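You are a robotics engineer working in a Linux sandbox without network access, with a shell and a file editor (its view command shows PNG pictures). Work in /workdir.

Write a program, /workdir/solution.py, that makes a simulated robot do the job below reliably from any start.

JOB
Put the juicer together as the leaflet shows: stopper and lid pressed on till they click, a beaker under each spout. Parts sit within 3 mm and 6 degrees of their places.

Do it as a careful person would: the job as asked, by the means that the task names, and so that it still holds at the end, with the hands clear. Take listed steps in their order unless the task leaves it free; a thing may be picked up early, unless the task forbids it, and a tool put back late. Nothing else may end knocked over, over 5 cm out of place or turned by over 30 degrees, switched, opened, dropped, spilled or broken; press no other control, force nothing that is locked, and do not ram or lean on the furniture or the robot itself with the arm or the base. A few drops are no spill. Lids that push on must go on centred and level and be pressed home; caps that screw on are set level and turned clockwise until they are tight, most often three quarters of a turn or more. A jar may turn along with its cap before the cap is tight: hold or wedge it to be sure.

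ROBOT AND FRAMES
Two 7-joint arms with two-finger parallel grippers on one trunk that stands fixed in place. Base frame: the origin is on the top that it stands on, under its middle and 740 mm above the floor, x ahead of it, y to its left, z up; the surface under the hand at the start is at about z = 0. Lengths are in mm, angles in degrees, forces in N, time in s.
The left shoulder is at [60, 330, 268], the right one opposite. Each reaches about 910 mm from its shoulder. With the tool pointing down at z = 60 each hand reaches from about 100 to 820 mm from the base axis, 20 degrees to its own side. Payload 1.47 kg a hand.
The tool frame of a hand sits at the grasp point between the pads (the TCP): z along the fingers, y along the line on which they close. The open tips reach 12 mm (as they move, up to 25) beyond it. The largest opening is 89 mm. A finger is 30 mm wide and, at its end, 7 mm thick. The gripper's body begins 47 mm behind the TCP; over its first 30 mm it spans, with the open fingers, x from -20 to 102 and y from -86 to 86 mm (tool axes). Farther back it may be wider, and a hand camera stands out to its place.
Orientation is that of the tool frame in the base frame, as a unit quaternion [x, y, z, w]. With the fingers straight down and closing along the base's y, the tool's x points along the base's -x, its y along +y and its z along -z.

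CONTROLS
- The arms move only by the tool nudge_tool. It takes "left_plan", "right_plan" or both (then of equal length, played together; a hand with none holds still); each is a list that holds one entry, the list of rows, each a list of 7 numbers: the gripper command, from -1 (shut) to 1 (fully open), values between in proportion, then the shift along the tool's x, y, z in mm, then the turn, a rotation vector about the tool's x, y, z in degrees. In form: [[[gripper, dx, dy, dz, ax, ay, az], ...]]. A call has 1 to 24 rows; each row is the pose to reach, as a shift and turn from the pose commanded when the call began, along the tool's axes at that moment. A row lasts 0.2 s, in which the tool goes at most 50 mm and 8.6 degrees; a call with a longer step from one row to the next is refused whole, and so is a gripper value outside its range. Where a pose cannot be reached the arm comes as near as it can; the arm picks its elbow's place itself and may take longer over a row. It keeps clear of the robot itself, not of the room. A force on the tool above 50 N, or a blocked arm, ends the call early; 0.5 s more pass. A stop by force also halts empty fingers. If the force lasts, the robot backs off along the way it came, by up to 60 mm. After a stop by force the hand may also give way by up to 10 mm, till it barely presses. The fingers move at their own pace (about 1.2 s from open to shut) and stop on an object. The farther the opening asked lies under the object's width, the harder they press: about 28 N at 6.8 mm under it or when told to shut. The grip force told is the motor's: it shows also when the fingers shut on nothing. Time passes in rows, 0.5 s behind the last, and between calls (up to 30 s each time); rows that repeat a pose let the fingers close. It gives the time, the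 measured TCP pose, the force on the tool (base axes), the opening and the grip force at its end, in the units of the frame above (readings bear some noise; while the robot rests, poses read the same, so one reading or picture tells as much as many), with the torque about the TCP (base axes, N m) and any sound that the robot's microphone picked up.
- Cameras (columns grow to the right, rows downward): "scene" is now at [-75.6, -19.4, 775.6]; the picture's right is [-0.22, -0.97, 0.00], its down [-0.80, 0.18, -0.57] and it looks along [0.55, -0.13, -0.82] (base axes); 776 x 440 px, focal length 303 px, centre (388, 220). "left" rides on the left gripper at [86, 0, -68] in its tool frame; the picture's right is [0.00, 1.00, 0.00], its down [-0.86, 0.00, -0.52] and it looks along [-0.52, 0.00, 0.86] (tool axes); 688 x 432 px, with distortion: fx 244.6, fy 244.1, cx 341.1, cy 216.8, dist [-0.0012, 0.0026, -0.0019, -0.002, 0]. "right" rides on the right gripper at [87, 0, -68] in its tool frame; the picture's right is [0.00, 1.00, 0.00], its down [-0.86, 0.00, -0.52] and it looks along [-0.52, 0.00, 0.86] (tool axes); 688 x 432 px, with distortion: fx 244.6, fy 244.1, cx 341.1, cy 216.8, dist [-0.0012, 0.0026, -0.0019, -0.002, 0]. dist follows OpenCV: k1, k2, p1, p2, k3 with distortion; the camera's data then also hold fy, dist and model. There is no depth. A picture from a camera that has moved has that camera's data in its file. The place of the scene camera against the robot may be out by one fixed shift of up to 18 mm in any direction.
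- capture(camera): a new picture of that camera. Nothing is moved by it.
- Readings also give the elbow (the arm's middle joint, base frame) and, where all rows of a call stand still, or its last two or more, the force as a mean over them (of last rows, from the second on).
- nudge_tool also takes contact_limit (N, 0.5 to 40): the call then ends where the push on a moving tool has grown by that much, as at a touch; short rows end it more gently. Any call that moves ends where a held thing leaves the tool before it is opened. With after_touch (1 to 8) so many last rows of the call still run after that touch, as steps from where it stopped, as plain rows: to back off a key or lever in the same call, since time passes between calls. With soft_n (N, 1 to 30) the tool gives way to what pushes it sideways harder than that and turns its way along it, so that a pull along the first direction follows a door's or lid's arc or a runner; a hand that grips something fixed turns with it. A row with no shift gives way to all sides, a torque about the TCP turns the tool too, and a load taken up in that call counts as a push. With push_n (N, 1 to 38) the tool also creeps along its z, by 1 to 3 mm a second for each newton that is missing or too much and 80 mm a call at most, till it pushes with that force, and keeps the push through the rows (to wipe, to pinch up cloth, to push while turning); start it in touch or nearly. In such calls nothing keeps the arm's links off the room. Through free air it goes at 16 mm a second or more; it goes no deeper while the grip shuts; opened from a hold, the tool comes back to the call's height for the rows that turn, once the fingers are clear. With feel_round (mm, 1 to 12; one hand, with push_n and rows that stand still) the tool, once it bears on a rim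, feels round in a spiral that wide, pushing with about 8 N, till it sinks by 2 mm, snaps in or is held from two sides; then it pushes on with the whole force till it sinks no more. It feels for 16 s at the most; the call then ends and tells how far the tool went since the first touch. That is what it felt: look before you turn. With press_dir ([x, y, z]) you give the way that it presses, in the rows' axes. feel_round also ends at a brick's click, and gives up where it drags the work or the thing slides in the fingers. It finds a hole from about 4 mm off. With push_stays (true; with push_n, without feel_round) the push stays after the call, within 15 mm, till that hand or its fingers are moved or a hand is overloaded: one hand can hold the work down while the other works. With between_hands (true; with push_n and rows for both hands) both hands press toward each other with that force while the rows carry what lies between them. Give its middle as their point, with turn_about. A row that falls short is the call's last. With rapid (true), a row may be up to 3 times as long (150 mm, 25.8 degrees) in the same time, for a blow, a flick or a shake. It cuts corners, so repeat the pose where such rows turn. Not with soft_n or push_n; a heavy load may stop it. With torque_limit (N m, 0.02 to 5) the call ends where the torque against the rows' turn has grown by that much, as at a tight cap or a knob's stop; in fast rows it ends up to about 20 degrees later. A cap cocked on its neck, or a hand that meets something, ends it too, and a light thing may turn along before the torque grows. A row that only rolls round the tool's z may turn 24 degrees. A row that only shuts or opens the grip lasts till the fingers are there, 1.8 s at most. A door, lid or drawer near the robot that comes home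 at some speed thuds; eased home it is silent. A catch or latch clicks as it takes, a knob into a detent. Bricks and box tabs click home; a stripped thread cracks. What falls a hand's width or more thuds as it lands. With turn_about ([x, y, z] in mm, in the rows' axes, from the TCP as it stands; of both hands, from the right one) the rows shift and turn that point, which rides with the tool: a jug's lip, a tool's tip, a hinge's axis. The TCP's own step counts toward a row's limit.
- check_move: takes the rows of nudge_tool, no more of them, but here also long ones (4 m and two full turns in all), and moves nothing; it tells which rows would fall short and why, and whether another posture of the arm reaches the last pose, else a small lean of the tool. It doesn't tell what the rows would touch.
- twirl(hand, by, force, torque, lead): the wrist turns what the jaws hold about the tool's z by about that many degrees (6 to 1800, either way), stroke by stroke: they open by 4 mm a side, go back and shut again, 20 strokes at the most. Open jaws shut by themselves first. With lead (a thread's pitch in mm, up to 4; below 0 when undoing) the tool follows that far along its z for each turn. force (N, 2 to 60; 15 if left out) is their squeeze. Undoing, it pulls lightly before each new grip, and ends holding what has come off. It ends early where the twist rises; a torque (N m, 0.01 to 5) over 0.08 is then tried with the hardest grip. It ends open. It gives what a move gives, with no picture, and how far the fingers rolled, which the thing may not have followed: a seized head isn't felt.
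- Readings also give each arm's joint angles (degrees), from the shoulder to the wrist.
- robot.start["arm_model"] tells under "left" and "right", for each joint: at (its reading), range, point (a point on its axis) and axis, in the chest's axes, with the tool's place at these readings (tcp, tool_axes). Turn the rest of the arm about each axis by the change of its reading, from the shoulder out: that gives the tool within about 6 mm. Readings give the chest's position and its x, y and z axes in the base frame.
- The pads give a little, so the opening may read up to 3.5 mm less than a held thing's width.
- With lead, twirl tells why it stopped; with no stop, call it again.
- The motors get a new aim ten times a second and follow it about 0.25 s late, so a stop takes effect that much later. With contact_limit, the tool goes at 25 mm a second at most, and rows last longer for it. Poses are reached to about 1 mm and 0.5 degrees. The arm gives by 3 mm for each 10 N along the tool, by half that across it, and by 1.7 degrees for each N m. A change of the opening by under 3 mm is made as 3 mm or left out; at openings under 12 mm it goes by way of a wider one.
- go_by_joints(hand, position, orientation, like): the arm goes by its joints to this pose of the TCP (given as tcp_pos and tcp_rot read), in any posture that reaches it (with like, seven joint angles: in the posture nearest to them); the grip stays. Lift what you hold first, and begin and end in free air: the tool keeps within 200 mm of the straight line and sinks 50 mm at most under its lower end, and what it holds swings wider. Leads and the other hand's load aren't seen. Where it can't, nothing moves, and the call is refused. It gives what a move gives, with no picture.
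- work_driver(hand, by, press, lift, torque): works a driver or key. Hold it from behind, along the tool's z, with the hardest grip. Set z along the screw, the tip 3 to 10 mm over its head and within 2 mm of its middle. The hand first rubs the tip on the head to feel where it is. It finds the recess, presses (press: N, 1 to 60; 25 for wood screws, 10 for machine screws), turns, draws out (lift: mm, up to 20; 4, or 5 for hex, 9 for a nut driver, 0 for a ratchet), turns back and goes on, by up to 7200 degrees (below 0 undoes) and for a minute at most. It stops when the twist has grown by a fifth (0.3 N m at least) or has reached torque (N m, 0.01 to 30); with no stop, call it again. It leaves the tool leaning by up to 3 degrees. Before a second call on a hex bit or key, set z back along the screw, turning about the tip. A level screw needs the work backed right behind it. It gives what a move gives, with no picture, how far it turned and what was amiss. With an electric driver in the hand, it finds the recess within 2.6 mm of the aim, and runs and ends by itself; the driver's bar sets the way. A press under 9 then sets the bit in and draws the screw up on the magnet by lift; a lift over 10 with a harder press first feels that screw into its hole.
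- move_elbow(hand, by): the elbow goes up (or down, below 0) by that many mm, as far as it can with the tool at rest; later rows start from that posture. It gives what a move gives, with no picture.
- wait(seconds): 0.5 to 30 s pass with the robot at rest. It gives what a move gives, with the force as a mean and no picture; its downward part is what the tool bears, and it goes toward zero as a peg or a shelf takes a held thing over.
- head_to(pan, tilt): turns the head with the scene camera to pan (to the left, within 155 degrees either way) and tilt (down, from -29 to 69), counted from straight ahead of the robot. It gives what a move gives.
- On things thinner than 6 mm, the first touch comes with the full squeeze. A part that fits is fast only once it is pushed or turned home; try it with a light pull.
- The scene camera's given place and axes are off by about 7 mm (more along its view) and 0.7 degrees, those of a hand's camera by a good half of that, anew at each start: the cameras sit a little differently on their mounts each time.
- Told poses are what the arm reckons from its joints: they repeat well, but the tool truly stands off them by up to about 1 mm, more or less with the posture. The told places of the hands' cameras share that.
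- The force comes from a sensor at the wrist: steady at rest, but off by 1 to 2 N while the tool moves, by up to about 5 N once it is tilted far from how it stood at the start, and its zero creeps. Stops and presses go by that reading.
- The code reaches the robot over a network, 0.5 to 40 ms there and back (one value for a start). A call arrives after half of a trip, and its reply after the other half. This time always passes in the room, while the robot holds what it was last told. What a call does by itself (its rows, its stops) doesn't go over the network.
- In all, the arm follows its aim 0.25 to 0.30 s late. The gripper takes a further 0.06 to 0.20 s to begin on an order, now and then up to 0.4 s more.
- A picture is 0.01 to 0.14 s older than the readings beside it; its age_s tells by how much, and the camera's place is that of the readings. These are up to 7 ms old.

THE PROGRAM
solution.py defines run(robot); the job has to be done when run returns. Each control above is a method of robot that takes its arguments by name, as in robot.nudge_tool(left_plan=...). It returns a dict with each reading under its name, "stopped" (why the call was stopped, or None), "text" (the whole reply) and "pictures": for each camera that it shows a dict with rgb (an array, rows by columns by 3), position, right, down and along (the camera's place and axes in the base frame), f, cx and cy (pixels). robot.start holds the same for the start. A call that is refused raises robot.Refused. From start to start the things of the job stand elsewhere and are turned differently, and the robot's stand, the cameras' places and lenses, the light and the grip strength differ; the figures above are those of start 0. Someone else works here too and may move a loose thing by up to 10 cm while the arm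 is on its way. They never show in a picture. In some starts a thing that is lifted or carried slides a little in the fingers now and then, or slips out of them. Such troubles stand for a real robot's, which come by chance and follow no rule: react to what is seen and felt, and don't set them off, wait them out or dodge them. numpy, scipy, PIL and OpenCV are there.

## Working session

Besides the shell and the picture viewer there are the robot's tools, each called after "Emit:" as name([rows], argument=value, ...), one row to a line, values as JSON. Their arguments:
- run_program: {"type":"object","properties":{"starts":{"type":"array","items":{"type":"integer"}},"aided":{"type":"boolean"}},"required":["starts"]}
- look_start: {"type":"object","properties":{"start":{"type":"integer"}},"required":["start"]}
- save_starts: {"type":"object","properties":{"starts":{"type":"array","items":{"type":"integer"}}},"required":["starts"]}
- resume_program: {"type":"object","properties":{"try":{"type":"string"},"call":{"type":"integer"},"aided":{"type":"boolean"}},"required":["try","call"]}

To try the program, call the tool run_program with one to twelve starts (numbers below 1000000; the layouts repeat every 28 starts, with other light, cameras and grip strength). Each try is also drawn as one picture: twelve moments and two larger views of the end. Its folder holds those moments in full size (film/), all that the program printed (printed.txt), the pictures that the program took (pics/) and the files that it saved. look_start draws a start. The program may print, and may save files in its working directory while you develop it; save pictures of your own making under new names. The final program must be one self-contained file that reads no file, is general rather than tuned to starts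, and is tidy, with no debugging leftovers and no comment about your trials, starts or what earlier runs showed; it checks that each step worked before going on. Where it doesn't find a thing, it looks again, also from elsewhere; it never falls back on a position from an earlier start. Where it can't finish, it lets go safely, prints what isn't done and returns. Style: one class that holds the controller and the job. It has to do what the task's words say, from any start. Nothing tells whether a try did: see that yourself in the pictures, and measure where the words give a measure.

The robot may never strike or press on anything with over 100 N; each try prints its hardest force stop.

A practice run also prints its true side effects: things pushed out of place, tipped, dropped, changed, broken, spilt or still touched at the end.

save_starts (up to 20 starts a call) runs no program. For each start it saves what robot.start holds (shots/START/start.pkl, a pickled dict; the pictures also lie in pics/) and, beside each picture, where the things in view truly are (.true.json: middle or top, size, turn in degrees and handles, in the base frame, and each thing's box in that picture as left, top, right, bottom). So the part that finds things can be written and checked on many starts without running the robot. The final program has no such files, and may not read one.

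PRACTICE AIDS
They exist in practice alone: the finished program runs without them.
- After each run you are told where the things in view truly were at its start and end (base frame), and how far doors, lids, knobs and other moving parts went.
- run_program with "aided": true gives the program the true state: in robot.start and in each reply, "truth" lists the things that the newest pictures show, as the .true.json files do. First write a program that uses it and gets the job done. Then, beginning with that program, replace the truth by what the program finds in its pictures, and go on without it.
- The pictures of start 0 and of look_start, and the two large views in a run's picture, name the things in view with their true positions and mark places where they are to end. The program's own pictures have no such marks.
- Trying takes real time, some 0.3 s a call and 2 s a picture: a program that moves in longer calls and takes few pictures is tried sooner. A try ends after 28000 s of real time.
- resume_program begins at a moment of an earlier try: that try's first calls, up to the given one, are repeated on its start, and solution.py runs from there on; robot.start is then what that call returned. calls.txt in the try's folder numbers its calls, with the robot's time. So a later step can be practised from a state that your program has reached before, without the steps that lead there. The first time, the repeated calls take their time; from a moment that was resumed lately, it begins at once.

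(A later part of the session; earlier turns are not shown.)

```bash
cd /workdir; wc -l src/*.py; cat src/a_geom.py src/b_model.py
```

```text
    82 src/a_geom.py
   376 src/b_model.py
   525 src/c_vis.py
  1007 src/d_job.py
  1990 total
"""Puts the juicer together as its leaflet shows.

The hand cameras find the parts by their colours and outlines. Every part is looked at again before it is
taken, in the hand, and in its seat. Grasps are chosen by reach and by the room round the hand.
Lengths are in mm, angles in degrees, and poses are 4 x 4 matrices in the base frame.
"""
from contextlib import suppress
from functools import lru_cache
from itertools import product
from types import SimpleNamespace as Record

import cv2
import numpy as np
from scipy import linalg, ndimage
from scipy.spatial.transform import Rotation


# ---------------------------------------------------------------- poses

def pose(position=(0, 0, 0), turn=(0, 0, 0)):
    """Pose(s) from a position and a rotation vector."""
    position, turn = np.broadcast_arrays(np.asarray(position, float), np.asarray(turn, float))
    result = np.zeros(position.shape[:-1] + (4, 4))
    result[..., :3, :3] = Rotation.from_rotvec(turn.reshape(-1, 3), degrees=True).as_matrix().reshape(
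        turn.shape + (3,))
    result[..., :3, 3] = position
    result[..., 3, 3] = 1
    return result


def upright(x=0, y=0, z=0, yaw=0):
    x, y, z, yaw = np.broadcast_arrays(x, y, z, yaw)
    return pose(np.stack([x, y, z], -1), np.stack([0 * yaw, 0 * yaw, yaw], -1))


def raised(frame, height):
    return upright(z=height) @ frame


def inverse(frame):
    return np.linalg.inv(frame)


def twist(frame):
    """Position and rotation vector of a pose, as six numbers."""
    return np.r_[frame[:3, 3], Rotation.from_matrix(frame[:3, :3]).as_rotvec(degrees=True)]


def carry(frame, points):
    """Points given in a frame (or in each of several), seen from outside."""
    return points @ np.swapaxes(frame[..., :3, :3], -1, -2) + frame[..., None, :3, 3]


def level_axes(frame, point):
    """The base's axes at a point, seen from a frame."""
    return inverse(frame) @ pose(point)


def yaw_of(frame):
    return np.degrees(np.arctan2(frame[..., 1, 0], frame[..., 0, 0]))


def tilt_of(frame):
    return np.degrees(np.arccos(np.clip(frame[2, 2], -1, 1)))


def wrap(angle, period=360):
    return (angle + period / 2) % period - period / 2


def norm(vectors):
    return np.linalg.norm(vectors, axis=-1)


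def circle(radius, z, x=0, y=0, count=36):
    angle = np.linspace(0, 2 * np.pi, count, endpoint=False)
    return np.c_[x + radius * np.cos(angle), y + radius * np.sin(angle), np.full(count, z)]


def corners(box):
    return np.array([[x, y, z] for x in box[0:2] for y in box[2:4] for z in box[4:6]], float)


# ---------------------------------------------------------------- the parts

def shape(lathes, boxes=(), spots=(), lines=()):
    """A part as turned profiles (x, y, [(radius, height), ...]), boxes and coloured spots."""
    walls = [(x, y, *a, *b) for x, y, profile in lathes for a, b in zip(profile, profile[1:])]
    rings = [(x, y, *point) for x, y, profile in lathes for point in dict.fromkeys(profile) if point[0]]
    lines = list(lines) + [(c[i], c[i | bit]) for c in map(corners, boxes)
                           for i in range(8) for bit in (1, 2, 4) if not i & bit]
    return Record(walls=walls, rings=rings, lines=lines, boxes=list(boxes), spots=list(spots))


def streak(start, end, count):
    return np.linspace(start, end, count)


# A part's frame stands under its axis. The tower of the base, the key of the bowl and the tab of the lid
# lie along +y, the juice spout along +x and the wipers of the cage along x.
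SHAPES = {
    'base': shape([(0, 0, [(73, 0), (74, 82), (65.5, 118), (65.5, 126), (61.5, 126), (58.6, 118), (0, 118)]),
                   (0, 0, [(6.6, 118), (6.6, 148), (0, 148)])],
                  [(-17, 17, 66, 87.7, 118, 198), (-15, 15, 74, 86, 20, 118)],
                  [('red', circle(35, 119, count=16)), ('dark', streak((-12, 83, 199), (12, 83, 199), 8))]),
    'bowl': shape([(0, 0, [(8.3, 4), (54.4, 4), (56.4, 62), (59.5, 62), (57.8, 0)]),
                   (87, 0, [(10.5, 27), (10.5, 40.2), (7.8, 40.2), (7.8, 27)])],
                  [(-4.5, 4.5, 59.4, 75.3, 8, 54.7), (-105, -59.4, -15, 15, 9, 31)],
                  [('dark', streak((-70, 0, 32), (-100, 0, 32), 6)), ('dark', streak((0, 65, 55), (0, 71, 55), 3)),
                   ('dark', streak((66, 0, 28), (102, 0, 28), 6)), ('glass', circle(30, 5, count=12))]),
    'stopper': shape([(0, 0, [(0, 0), (6, 0), (6.5, 10), (10.9, 10), (10.8, 25.5), (0, 25.5)])],
                     spots=[('orange', circle(6, 26, count=8)), ('orange', circle(11.2, 18, count=8))]),
    'cage': shape([(0, 0, [(53.4, 55), (53.6, 71), (50.3, 71), (49.3, 55)]),
                   (0, 0, [(51.5, 0), (53, 8.7), (46.9, 8.7), (46.7, 0)])],
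                  spots=[('white', circle(52, 71.1, count=24))]
                  + [('orange', streak((x, 0, 14), (x, 0, 50), 12)) for x in (-50, 50)],
                  lines=[carry(upright(yaw=yaw), np.array([(50, y, 12), (50, y, 52)]))
                         for yaw in range(0, 360, 60) for y in (-3.5, 3.5)]),
    'strainer': shape([(0, 0, [(31.2, 0), (47.6, 65.8), (47.7, 85), (43.8, 85), (44, 65.8), (29.3, 0)])],
                      spots=[('brown', circle(45.7, 85.1))]),
    'auger': shape([(0, 0, [(23.4, 0), (36, 52), (8.9, 72), (9, 96.5), (0, 98)])],
                   spots=[('dark', circle(24, 62, count=16))]),
    'lid': shape([(0, 0, [(64.5, 0), (60.1, 52.6), (0, 52.6)]),
                  (0, -28, [(23.1, 52.6), (23.2, 115), (20.7, 115)])],
                 [(-4.5, 4.5, 64, 75.6, 4, 22)],
                 [('red', streak((0, 67, 22.1), (0, 73, 22.1), 4)), ('glass', circle(45, 53, count=12))]),
    'pusher': shape([(0, 0, [(18.1, 0), (19.4, 60), (24.8, 60), (24.5, 77.3), (0, 77.3)])],
                    spots=[('dark', circle(r, z, count=12)) for r, z in ((20, 78), (25, 68), (19.5, 25))]),
    'beaker': shape([(0, 0, [(25.6, 0), (28.6, 100), (25.8, 100), (23, 4), (0, 4)])],
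                    spots=[('white', circle(27.2, 100.1))]),
    'holder': shape([], [(-22.5, 22.5, -22.5, 22.5, 0, 16)], [('white', circle(16, 16.1, count=12))]),
    'leaflet': shape([], [(0, 1, -210, 210, 0, 301)]),
}

# The outline of the wide open fingers in the tool's frame, by which a hand camera is set true.
SHAPES['fingers'] = shape([], lines=[np.multiply(line, (1, side, 1)) for side in (-1, 1) for line in (
    [(-14.5, 44.5, 8), (-14.5, 44.5, -23)], [(-12, 44.5, 10.2), (12, 44.5, 10.2)], [(15, 52, 10), (15, 52, -3)],
    [(15, 52.8, -7), (15, 52.8, -26)], [(-15, 48, -28.4), (-15, 51, -28.4)])])

# The circle by which a part is first spotted: its height and radius, and a colour and the radius it shows at.
MARKS = {
    'base': (126, 65, 'red', 35), 'bowl': (4, 54.4, 'glass', 30), 'stopper': (25.5, 10.8, 'orange', 6),
    'cage': (71, 52, 'white', 52), 'strainer': (85, 45.7, 'brown', 45.7), 'auger': (52, 36, 'dark', 24),
    'lid': (52.6, 60, 'glass', 45), 'pusher': (77.3, 24.5, 'dark', 16), 'beaker': (100, 27.2, 'white', 27.2),
    'holder': (16, 24, 'white', 16),
}

# What a hand has to keep clear of: tubes (x, y, inner and outer radius, z from, to) and boxes.
SOLIDS = {
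    'base': ([(0, 0, 0, 74, 0, 92), (0, 0, 0, 71, 92, 108), (0, 0, 0, 67, 108, 126), (0, 0, 0, 7, 126, 148)],
             [(-17, 17, 66, 88, 20, 198), (-20, 20, -79, -70, 25, 60)]),
    'bowl': ([(0, 0, 55.5, 59.5, 0, 62), (0, 0, 0, 58, 0, 4), (87, 0, 0, 10.5, 27, 40)],
             [(-4.5, 4.5, 59, 75.5, 8, 55), (-105, -59, -15, 15, 9, 31), (59, 107, -9.5, 9.5, 8.5, 27.5)]),
    'stopper': ([(0, 0, 0, 11, 0, 26)], []),
    'cage': ([(0, 0, 49.5, 53.6, 0, 71)], []),
    'strainer': ([(0, 0, 43.8, 47.7, 50, 85), (0, 0, 0, 43, 0, 50)], []),
    'auger': ([(0, 0, 0, 9, 70, 98), (0, 0, 0, 24, 60, 70), (0, 0, 0, 37, 0, 60)], []),
    'lid': ([(0, -28, 0, 23.2, 52, 115), (0, 0, 0, 63, 0, 52.6)], [(-4.5, 4.5, 60, 76, 0, 22)]),
    'pusher': ([(0, 0, 0, 25, 60, 78), (0, 0, 0, 19.5, 0, 60)], []),
    'beaker': ([(0, 0, 25.6, 28.6, 0, 100)], []),
    'holder': ([], [(-22.5, 22.5, -22.5, 22.5, 0, 16)]),
    'leaflet': ([], [(-4, 170, -212, 212, -3, 305)]),
    'column': ([(0, 0, 0, 64, 0, 20), (0, 0, 0, 50, 20, 210)], []),
    'post': ([(0, 0, 0, 47, 0, 105), (0, 0, 0, 26, 105, 800)], []),
}

# How a part is taken: the middle of the grip, how deep the tips go, the radii of pinches at a rim (0 is a grip
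# across), the width between the pads, the openings to come and to leave with, and the leans either way.
GRIPS = {
    'bowl': Record(at=(0, 0, 52), depth=20, radii=(-56.7, 56.7), width=5.5, come=24, leave=17, leans=(0, 15)),
    'stopper': Record(at=(0, 0, 19), depth=13, radii=(0,), width=21.5, come=40, leave=31, leans=(0, 15, 30, 45)),
    'cage': Record(at=(0, 0, 63), depth=16, radii=(-50.7, 50.7), width=6, come=22, leave=16, leans=(0, 10)),
    'strainer': Record(at=(0, 0, 77), depth=16, radii=(-44.4, 44.4), width=6, come=22, leave=16, leans=(0, 8)),
    'auger': Record(at=(0, 0, 88), depth=19, radii=(0,), width=18, come=38, leave=30, leans=(0, 15, 30, 45, 65, 85)),
    'lid': Record(at=(0, -28, 100), depth=30, radii=(0,), width=47, come=68, leave=60, leans=(0, 15, 30, 45, 65)),
    'pusher': Record(at=(0, 0, 69), depth=26, radii=(0,), width=49, come=68, leave=62, leans=(0, 15, 30, 45, 65)),
    'beaker': Record(at=(0, 0, 87), depth=26, radii=(0,), width=56, come=74, leave=68, leans=(0, 15, 30, 45, 60, 75)),
}

STEEP_LEANS = (30, 45, 60, 75, 90)              # for a part that has fallen over

# How a part that has fallen over can lie: two points (radius, height) of its outline that touch the table.
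LYING = {
    'stopper': [((10.9, 10), (10.8, 25.5)), ((10.8, 25.5), (0, 25.5))],
    'cage': [((53, 9), (53.6, 71))],
    'strainer': [((31.2, 0), (47.6, 65.8))],
    'auger': [((23.4, 0), (37, 50)), ((37, 50), (9, 96))],
    'pusher': [((18.1, 0), (24.8, 60)), ((24.5, 77.3), (0, 77.3))],
    'beaker': [((25.6, 0), (28.6, 100))],
}

# How a round thing is pushed with the corners of both finger tips: the opening and where they touch.
PUSHES = {'beaker': Record(opening=28, behind=26.2, height=50), 'base': Record(opening=50, behind=72.3, height=55)}
PUSH_LEANS = np.array([-50, -40, -30, -20, -10, -3, 3, 12, 25, 40, 55, 70])
SHOVE = 44                                      # how far a thing may be pushed out of the way

# The leaflet's steps: the part, what it sits on and where, and from how high above that it goes down.
STEPS = (
    ('bowl', 'base', (0, 0, 118), 97), ('stopper', 'bowl', (87, 0, 30), 45), ('cage', 'bowl', (0, 0, 5), 80),
    ('strainer', 'bowl', (0, 0, 5.3), 92), ('auger', 'base', (0, 0, 123), 105), ('lid', 'bowl', (0, 0, 57.5), 63),
    ('pusher', 'lid', (0, -28, 54.5), 78), ('beaker', 'base', (112.7, 0, 0), 90),
    ('beaker', 'base', (-112.7, 0, 0), 90),
)
LEANING = pose((0, 0, 4), (0, 30, 0))           # a leaflet's sheet, from the middle of its lower edge
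MIDDLE = (340, 0)                               # where both hands reach well
PICK_RISE = 90                                  # from how high a hand comes down on a part
TRIES = ((0, 0), (0, 0), (1.5, 0), (-1.5, 0), (0, 1.5), (0, -1.5))      # shifts to try if a part does not go in
SHOWS = 0.42                                    # the fit from which a part counts as seen
SURVEY = ((450, 90, -90), (450, 380, -90), (450, 690, -90), (330, 720, 90), (330, 400, 90), (330, 60, 90))
SNAP_TRAVEL = {'stopper': 3, 'lid': 3}          # how far above home a part may rest before it clicks
LET_DOWN = {'cage': 4, 'strainer': 4, 'pusher': 8}      # and how far it is let go, as the fingers get no lower

# The map of the table: its cells, and the height taken for what cannot be seen past.
GROUND = np.s_[-150:800:10, -1250:1000:10]
CLUTTER_TOP = 280

# After what turn about its axis a part looks the same again; the others are round.
PERIOD = {'base': 360, 'bowl': 360, 'lid': 360, 'cage': 180, 'holder': 90}

# Limits of log brightness, log red over green and log blue over green, all against the table's.
COLOURS = {
    'table': ((-0.9, 0.35), (-0.05, 0.045), (-0.07, 0.04)),
    'white': ((-0.45, 1), (0.025, 0.2), (0.035, 0.2)),
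    'glass': ((-0.9, -0.25), (-0.03, 0.11), (0.055, 0.22)),
    'dark': ((-4, -0.75), (-0.04, 0.3), (-0.06, 0.3)),
    'red': ((-4, -0.6), (0.42, 3), (-0.2, 0.3)),
    'orange': ((-1.4, 0.1), (0.36, 1.2), (-3, -0.22)),
    'brown': ((-1.7, -0.35), (0.13, 0.54), (-0.7, -0.06)),
}

# How far off a pose may be: three shifts and three turns.
JITTER = (0.4, 0.4, 0.4, 0.06, 0.06, 0.06)      # a told camera pose, from picture to picture
MOUNT = (5, 5, 5, 0.4, 0.4, 0.4)                # a camera on its mount
FINGERS = (0.2, 0.2, 0.4, 0.1, 0.1, 0.1)        # the open fingers in the tool's frame
STANDING = (10, 10, 0.01, 0.01, 0.01, 10)       # a part on the table
KNOWN = (1, 1, 0.01, 0.01, 0.01, 0.5)           # a part that was measured before
BUILT = (1, 1, 0.01, 0.01, 0.01, 0.12)          # the juicer, measured many times
RIDING = (0.6, 0.6, 0.01, 0.01, 0.01, 0.6)      # one of its parts against the others
SEATED = (2, 2, 2, 1.5, 1.5, 3)                 # a part that was just let go
GRIPPED = (0.8, 0.5, 0.8, 0.7, 0.8, 1)          # a part in the fingers, about the middle of the grip
SLID = (4, 0.6, 4, 1.5, 5, 4)                   # the same after it has slid
SWUNG = (6, 0.6, 6, 2, 25, 8)                   # and after it has swung round
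MOVED = (45, 45, 0.01, 0.01, 0.01, 15)          # the juicer after someone has moved it
ASKEW = (8, 8, 10, 10, 10, 10)                  # a part that fell onto its seat

HANDS = {'right': -1, 'left': 1}                # and the side that each is on
OTHER = {'right': 'left', 'left': 'right'}
HEADINGS = np.arange(0, 360, 15)
WIDE = 89                                       # the largest opening
CAMERA = np.array([[86, 0, -68]])               # in the tool's frame
WRIST = 247                                     # behind the TCP
JOINT_MARGINS = np.array([5, 5, 5, 4, 20, 6, 22])
JOINT_LEVERS = np.array([10, 10, 6, 8, 5, 6, 2.5])      # mm of the hand's way for each degree
LINK_RADII = np.array([56] * 2 + [54] * 3 + [68] + [52] * 2 + [44] * 3 + [52] + [50, 45, 42])
SWINGING, LOWER_ARM = np.s_[3:], np.s_[5:]      # which of those may meet things, and the robot itself
ROOMY = 12                                      # with less room than this, a hand feels its way
UNFIT = 100                                     # the cost of what cannot be done

# How a part is pressed home with the finger tips: the opening, the height of its top and the hand's headings.
PRESSES = {'stopper': (0, 25.5, HEADINGS), 'lid': (54, 52.6, np.array([-100, -90, -80, 80, 90, 100]))}


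@lru_cache(maxsize=None)
def part_points(kind):
    """Points round the outside of a part."""
    tubes, boxes = SOLIDS[kind]
    return np.vstack([circle(outer, z, x, y, 16) for x, y, _, outer, z0, z1 in tubes for z in np.linspace(z0, z1, 3)]
                     + [corners(box) for box in boxes])


def middle(kind, frame):
    """The point half way up a part's axis."""
    return frame[..., :3, 3] + frame[..., :3, 2] * part_points(kind)[:, 2].max() / 2


def on_table(kind, frame):
    return middle(kind, frame)[2] < 100


def beaker_places(base):
    return base @ pose([offset for kind, _, offset, _ in STEPS if kind == 'beaker'])


def lying_poses(kind):
    """The poses in which a part can lie on the table with its middle over the origin."""
    for (r0, z0), (r1, z1) in LYING.get(kind, ()):
        frame = pose(turn=(0, np.degrees(np.arctan2(z1 - z0, r1 - r0)), 0))
        yield upright(-middle(kind, frame)[0], 0, -frame[2, :3] @ (r0, 0, z0)) @ frame


def distance(points, kind, frame, far=100):
    """Distance of points from a part, up to a limit; below zero inside."""
    tubes, boxes = SOLIDS[kind]
    local = (points - frame[:3, 3]) @ frame[:3, :3]
    near = ((local > part_points(kind).min(0) - far) & (local < part_points(kind).max(0) + far)).all(-1)
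    x, y, z = local[near].T.astype(np.float32)
    gaps = [[np.maximum(np.hypot(x - cx, y - cy) - outer, inner - np.hypot(x - cx, y - cy) if inner else -99),
             np.maximum(z0 - z, z - z1)] for cx, cy, inner, outer, z0, z1 in tubes]
    gaps += [[np.maximum(low - v, v - high) for v, low, high in zip((x, y, z), box[::2], box[1::2])] for box in boxes]
    result = np.full(near.shape, float(far))
    result[near] = np.min([np.sqrt(sum(np.maximum(g, 0) ** 2 for g in gap)) + np.minimum(np.max(gap, 0), 0)
                           for gap in gaps], 0)
    return result


# ---------------------------------------------------------------- the hand

def tip_reach(gap):
    """How far the finger tips stand beyond the TCP."""
    return 55 * np.sqrt(1 - ((gap / 2 - 9) / 55) ** 2) - 30


def finger_boxes(gap, tip=None):
    half, tip = gap / 2, tip or tip_reach(gap)
    right = [(half, half + 8, tip - 17, tip), (half, half + 10, tip - 40, tip - 17),
             (half, half + 26, tip - 62, tip - 40), (half, half + 44, tip - 85, tip - 62)]
    return [(-15, 15, *sorted((side * a, side * b)), z0, z1) for a, b, z0, z1 in right for side in (-1, 1)]


def box_points(box, spacing):
    """Points all over a box's faces."""
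    axes = [np.linspace(low, high, int(np.ceil((high - low) / spacing)) + 1) for low, high in zip(box[::2], box[1::2])]
    points = np.stack(np.meshgrid(*axes), -1).reshape(-1, 3)
    return points[((points == box[::2]) | (points == box[1::2])).any(1)]


def hand_points(gap, tip=None, spacing=15):
    """Points all over the fingers, the gripper's body, the camera and its bracket, in the tool's frame."""
    housing = [(-22, 22, -54, 54, -75, -46), (-38, 38, -50, 50, -150, -75), (-60, -38, -19, 19, -118, -75),
               (76, 112, -23, 23, -100, -60), (38, 100, -20, 20, -150, -100)]
    return np.vstack([box_points(box, spacing) for box in finger_boxes(gap, tip)]
                     + [box_points(box, 1.3 * spacing) for box in housing])


def tool_pose(position, heading, lean=0):
    """The tool pointing down with its camera looking along a heading; a lean above zero lifts the camera."""
    lean = np.multiply.outer(lean, (0, 1, 0))
    return pose(position) @ upright(yaw=heading) @ pose(turn=lean) @ pose(turn=(0, 180, 0))


def grasps(part):
    """A part's grasps, by lean and radius and then by heading.

    Each has the tool and the grip's middle in the part's frame, and a cost. The lid's tab should be in view.
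    """
    grip, lying = GRIPS[part.kind], tilt_of(part.pose) > 20
    leans = sorted({side * lean for lean in grip.leans + STEEP_LEANS * int(lying) for side in (-1, 1)})
    lean, radius, heading = (table.ravel() for table in np.meshgrid(leans, grip.radii, HEADINGS, indexing='ij'))
    pinches = pose(grip.at) @ upright(yaw=heading) @ upright(y=radius)
    tools = pinches @ tool_pose((0, 0, 0), 0, lean) @ upright(z=grip.depth / 2 - tip_reach(grip.width))
    if part.kind == 'stopper':
        tools = raised(tools, 5 * (abs(lean) > 40)) @ upright(z=-2 * (abs(lean) > 40))
    costs = (lean / 30) ** 2 + 2.5 * (1 + np.sin(np.radians(heading))) * (part.kind == 'lid')
    return Record(tools=tools, pinches=pinches, leans=lean, costs=costs)


def ways_out(tools, pinches, depth, rise):
    """Ways from grips to where the hand hovers, each as six shifts of which the fourth is clear of the place.

    They begin along the part's axis, back along the tool, and to either side.
    """
    lift = np.array([0, 0, 6.0])
    clear = lift + np.stack([pinches[:, :3, 2] * (depth + 12), tools[:, :3, 2] * -45,
                             pinches[:, :3, 0] * 55, pinches[:, :3, 0] * -55])
    hover = np.maximum(clear + lift, [-np.inf, -np.inf, rise])
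    return np.stack([0 * clear, 0 * clear + lift, (lift + clear) / 2, clear, (clear + hover) / 2, hover], 2)


def pushes(kind, end, headings, lengths):
    """Pushes of a round thing along headings, each with all leans: its poses before and after, and the tool's after."""
    push, frames = PUSHES[kind], upright(*end[:2, 3], 0, headings)[:, None]
    starts = frames @ upright(x=-np.reshape(lengths, (-1, 1))) @ inverse(frames) @ end
    side = np.sign(PUSH_LEANS)
    tools = (frames @ upright(-push.behind, 0, push.height) @ tool_pose((0, 0, 0), 90 + 90 * side, PUSH_LEANS)
             @ upright(-12 * side, 0, 3 - tip_reach(push.opening)))
    return np.repeat(starts[:, 0], len(side), 0), np.tile(end, (tools[..., 0, 0].size, 1, 1)), np.vstack(tools)


# ---------------------------------------------------------------- the arms

def read_arm(start, hand):
    model = start['arm_model'][hand]
    chest = pose(start['chest position'])
    chest[:3, :3] = np.transpose(start['chest axes'])
    tool = pose(model['tcp'])
    tool[:3, :3] = Rotation.from_matrix(np.transpose(model['tool_axes'])).as_matrix()
    axes = np.array(model['axis']) @ chest[:3, :3].T
    arm = Record(at=np.array(model['at']), limits=np.array(model['range']), tool=chest @ tool,
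                 points=carry(chest, np.array(model['point'])), axes=axes / norm(axes)[:, None])
    arm.foot = upright(*arm.points[0, :2])
    arm.parking = tool_pose((250, HANDS[hand] * 740, 420), HANDS[hand] * 150)
    arm.waiting = link_spheres(arm, solve(arm, arm.parking[None])[0])[0]
    return arm


def forward(arm, joints):
    """For rows of joint angles: the tool's pose, and a point and the axis of each joint."""
    frame, points, axes = np.tile(np.eye(4), (len(joints), 1, 1)), [], []
    for point, axis, angle in zip(arm.points, arm.axes, (joints - arm.at).T):
        points.append(carry(frame, point[None])[:, 0])
        axes.append(frame[:, :3, :3] @ axis)
        frame = frame @ pose(point, angle[:, None] * axis) @ pose(-point)
    return frame @ arm.tool, np.stack(points, 1), np.stack(axes, 1)


def solve(arm, targets):
    """Joint angles that reach tool poses with the elbow straight up, and by how much they miss."""
    wrist = targets[:, :3, 3] - WRIST * targets[:, :3, 2] - arm.points[0]
    bearing = np.degrees(np.arctan2(wrist[:, 1], wrist[:, 0]))
    heading = np.degrees(np.arctan2(targets[:, 1, 1], targets[:, 0, 1])) - 90
    joints = np.tile([0, 0, 0, 100, 0, 80, 0.], (len(targets), 1))
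    sense = np.sign(arm.axes[0, 2])
    joints[:, 0], joints[:, 6] = sense * bearing, wrap(sense * (bearing - heading) + 180)
    free = [0, 1, 3, 4, 5, 6]
    for _ in range(16):
        tool, points, axes = forward(arm, joints)
        turn = Rotation.from_matrix(targets[:, :3, :3] @ np.swapaxes(tool[:, :3, :3], 1, 2)).as_rotvec()
        error = np.c_[targets[:, :3, 3] - tool[:, :3, 3], 200 * turn]
        effect = np.concatenate([np.cross(axes, tool[:, None, :3, 3] - points), 200 * axes], 2)[:, free]
        step = np.degrees(np.linalg.solve(effect @ np.swapaxes(effect, 1, 2) + 100 * np.eye(6),
                                          effect @ error[..., None])[..., 0])
        joints[:, free] += step / np.maximum(1, abs(step).max(1) / 25)[:, None]
    joints[:, 6] = wrap(joints[:, 6])
    return joints, norm(error)


def strain(arm, joints, miss):
    """A cost for postures that are stretched, out of reach or near a joint's end."""
    room = np.minimum(joints - arm.limits[:, 0], arm.limits[:, 1] - joints) - JOINT_MARGINS
    stretch = np.maximum(1 - joints[:, 3] / 70, 0)
    return UNFIT * ((miss > 1) | (room < 0).any(1)) + 3 * (np.maximum(1 - room / 15, 0) ** 2).sum(1) + 6 * stretch


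def postures_round(arm, tool):
    """Joint angles that put the tool above and beside a pose, drawn into the arm's reach or, the last, well in."""
    shifts = np.vstack([np.outer([50, 110, 180, 260], (0, 0, 1)), circle(60, 30, count=6), circle(110, 140, count=6),
                        np.outer([430, 500] - tool[2, 3], (0, 0, 1))])
    tools = pose(shifts) @ tool
    wrist = tools[:, :3, 3] - WRIST * tools[:, :3, 2] - arm.points[0]
    out, most = norm(wrist[:, :2]), np.sqrt(np.maximum(680 ** 2 - wrist[:, 2] ** 2, 9e4))
    most[-2:] = 380
    tools[:, :2, 3] += wrist[:, :2] * (np.clip(out, 260, most) / out - 1)[:, None]
    joints, miss = solve(arm, tools)
    within = ((joints > arm.limits[:, 0] + 2) & (joints < arm.limits[:, 1] - 2)).all(1)
    return joints[within & (miss < 1) & (tools[:, 2, 3] < 520)]


def link_spheres(arm, joints):
    """Centres of the spheres, of LINK_RADII, that stand for an arm from shoulder to flange."""
    tool, points, axes = forward(arm, joints)
    shoulder, upper, elbow, wrist = points[:, 1], points[:, 2], points[:, 3], points[:, 4]
    centres = [shoulder + side * axes[:, 1] for side in (-40, 40)]
    centres += [shoulder + share * (upper - shoulder) for share in (0.3, 0.55, 0.8)] + [elbow]
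    forearm = axes[:, 4] * np.sign((arm.points[4] - arm.points[3]) @ arm.axes[4])
    centres += [wrist - back * forearm for back in (300, 240, 180, 120, 60, 0)]
    centres += [tool[:, :3, 3] - back * tool[:, :3, 2] for back in (WRIST, 205, 165)]
    return np.stack(centres, 1)
```

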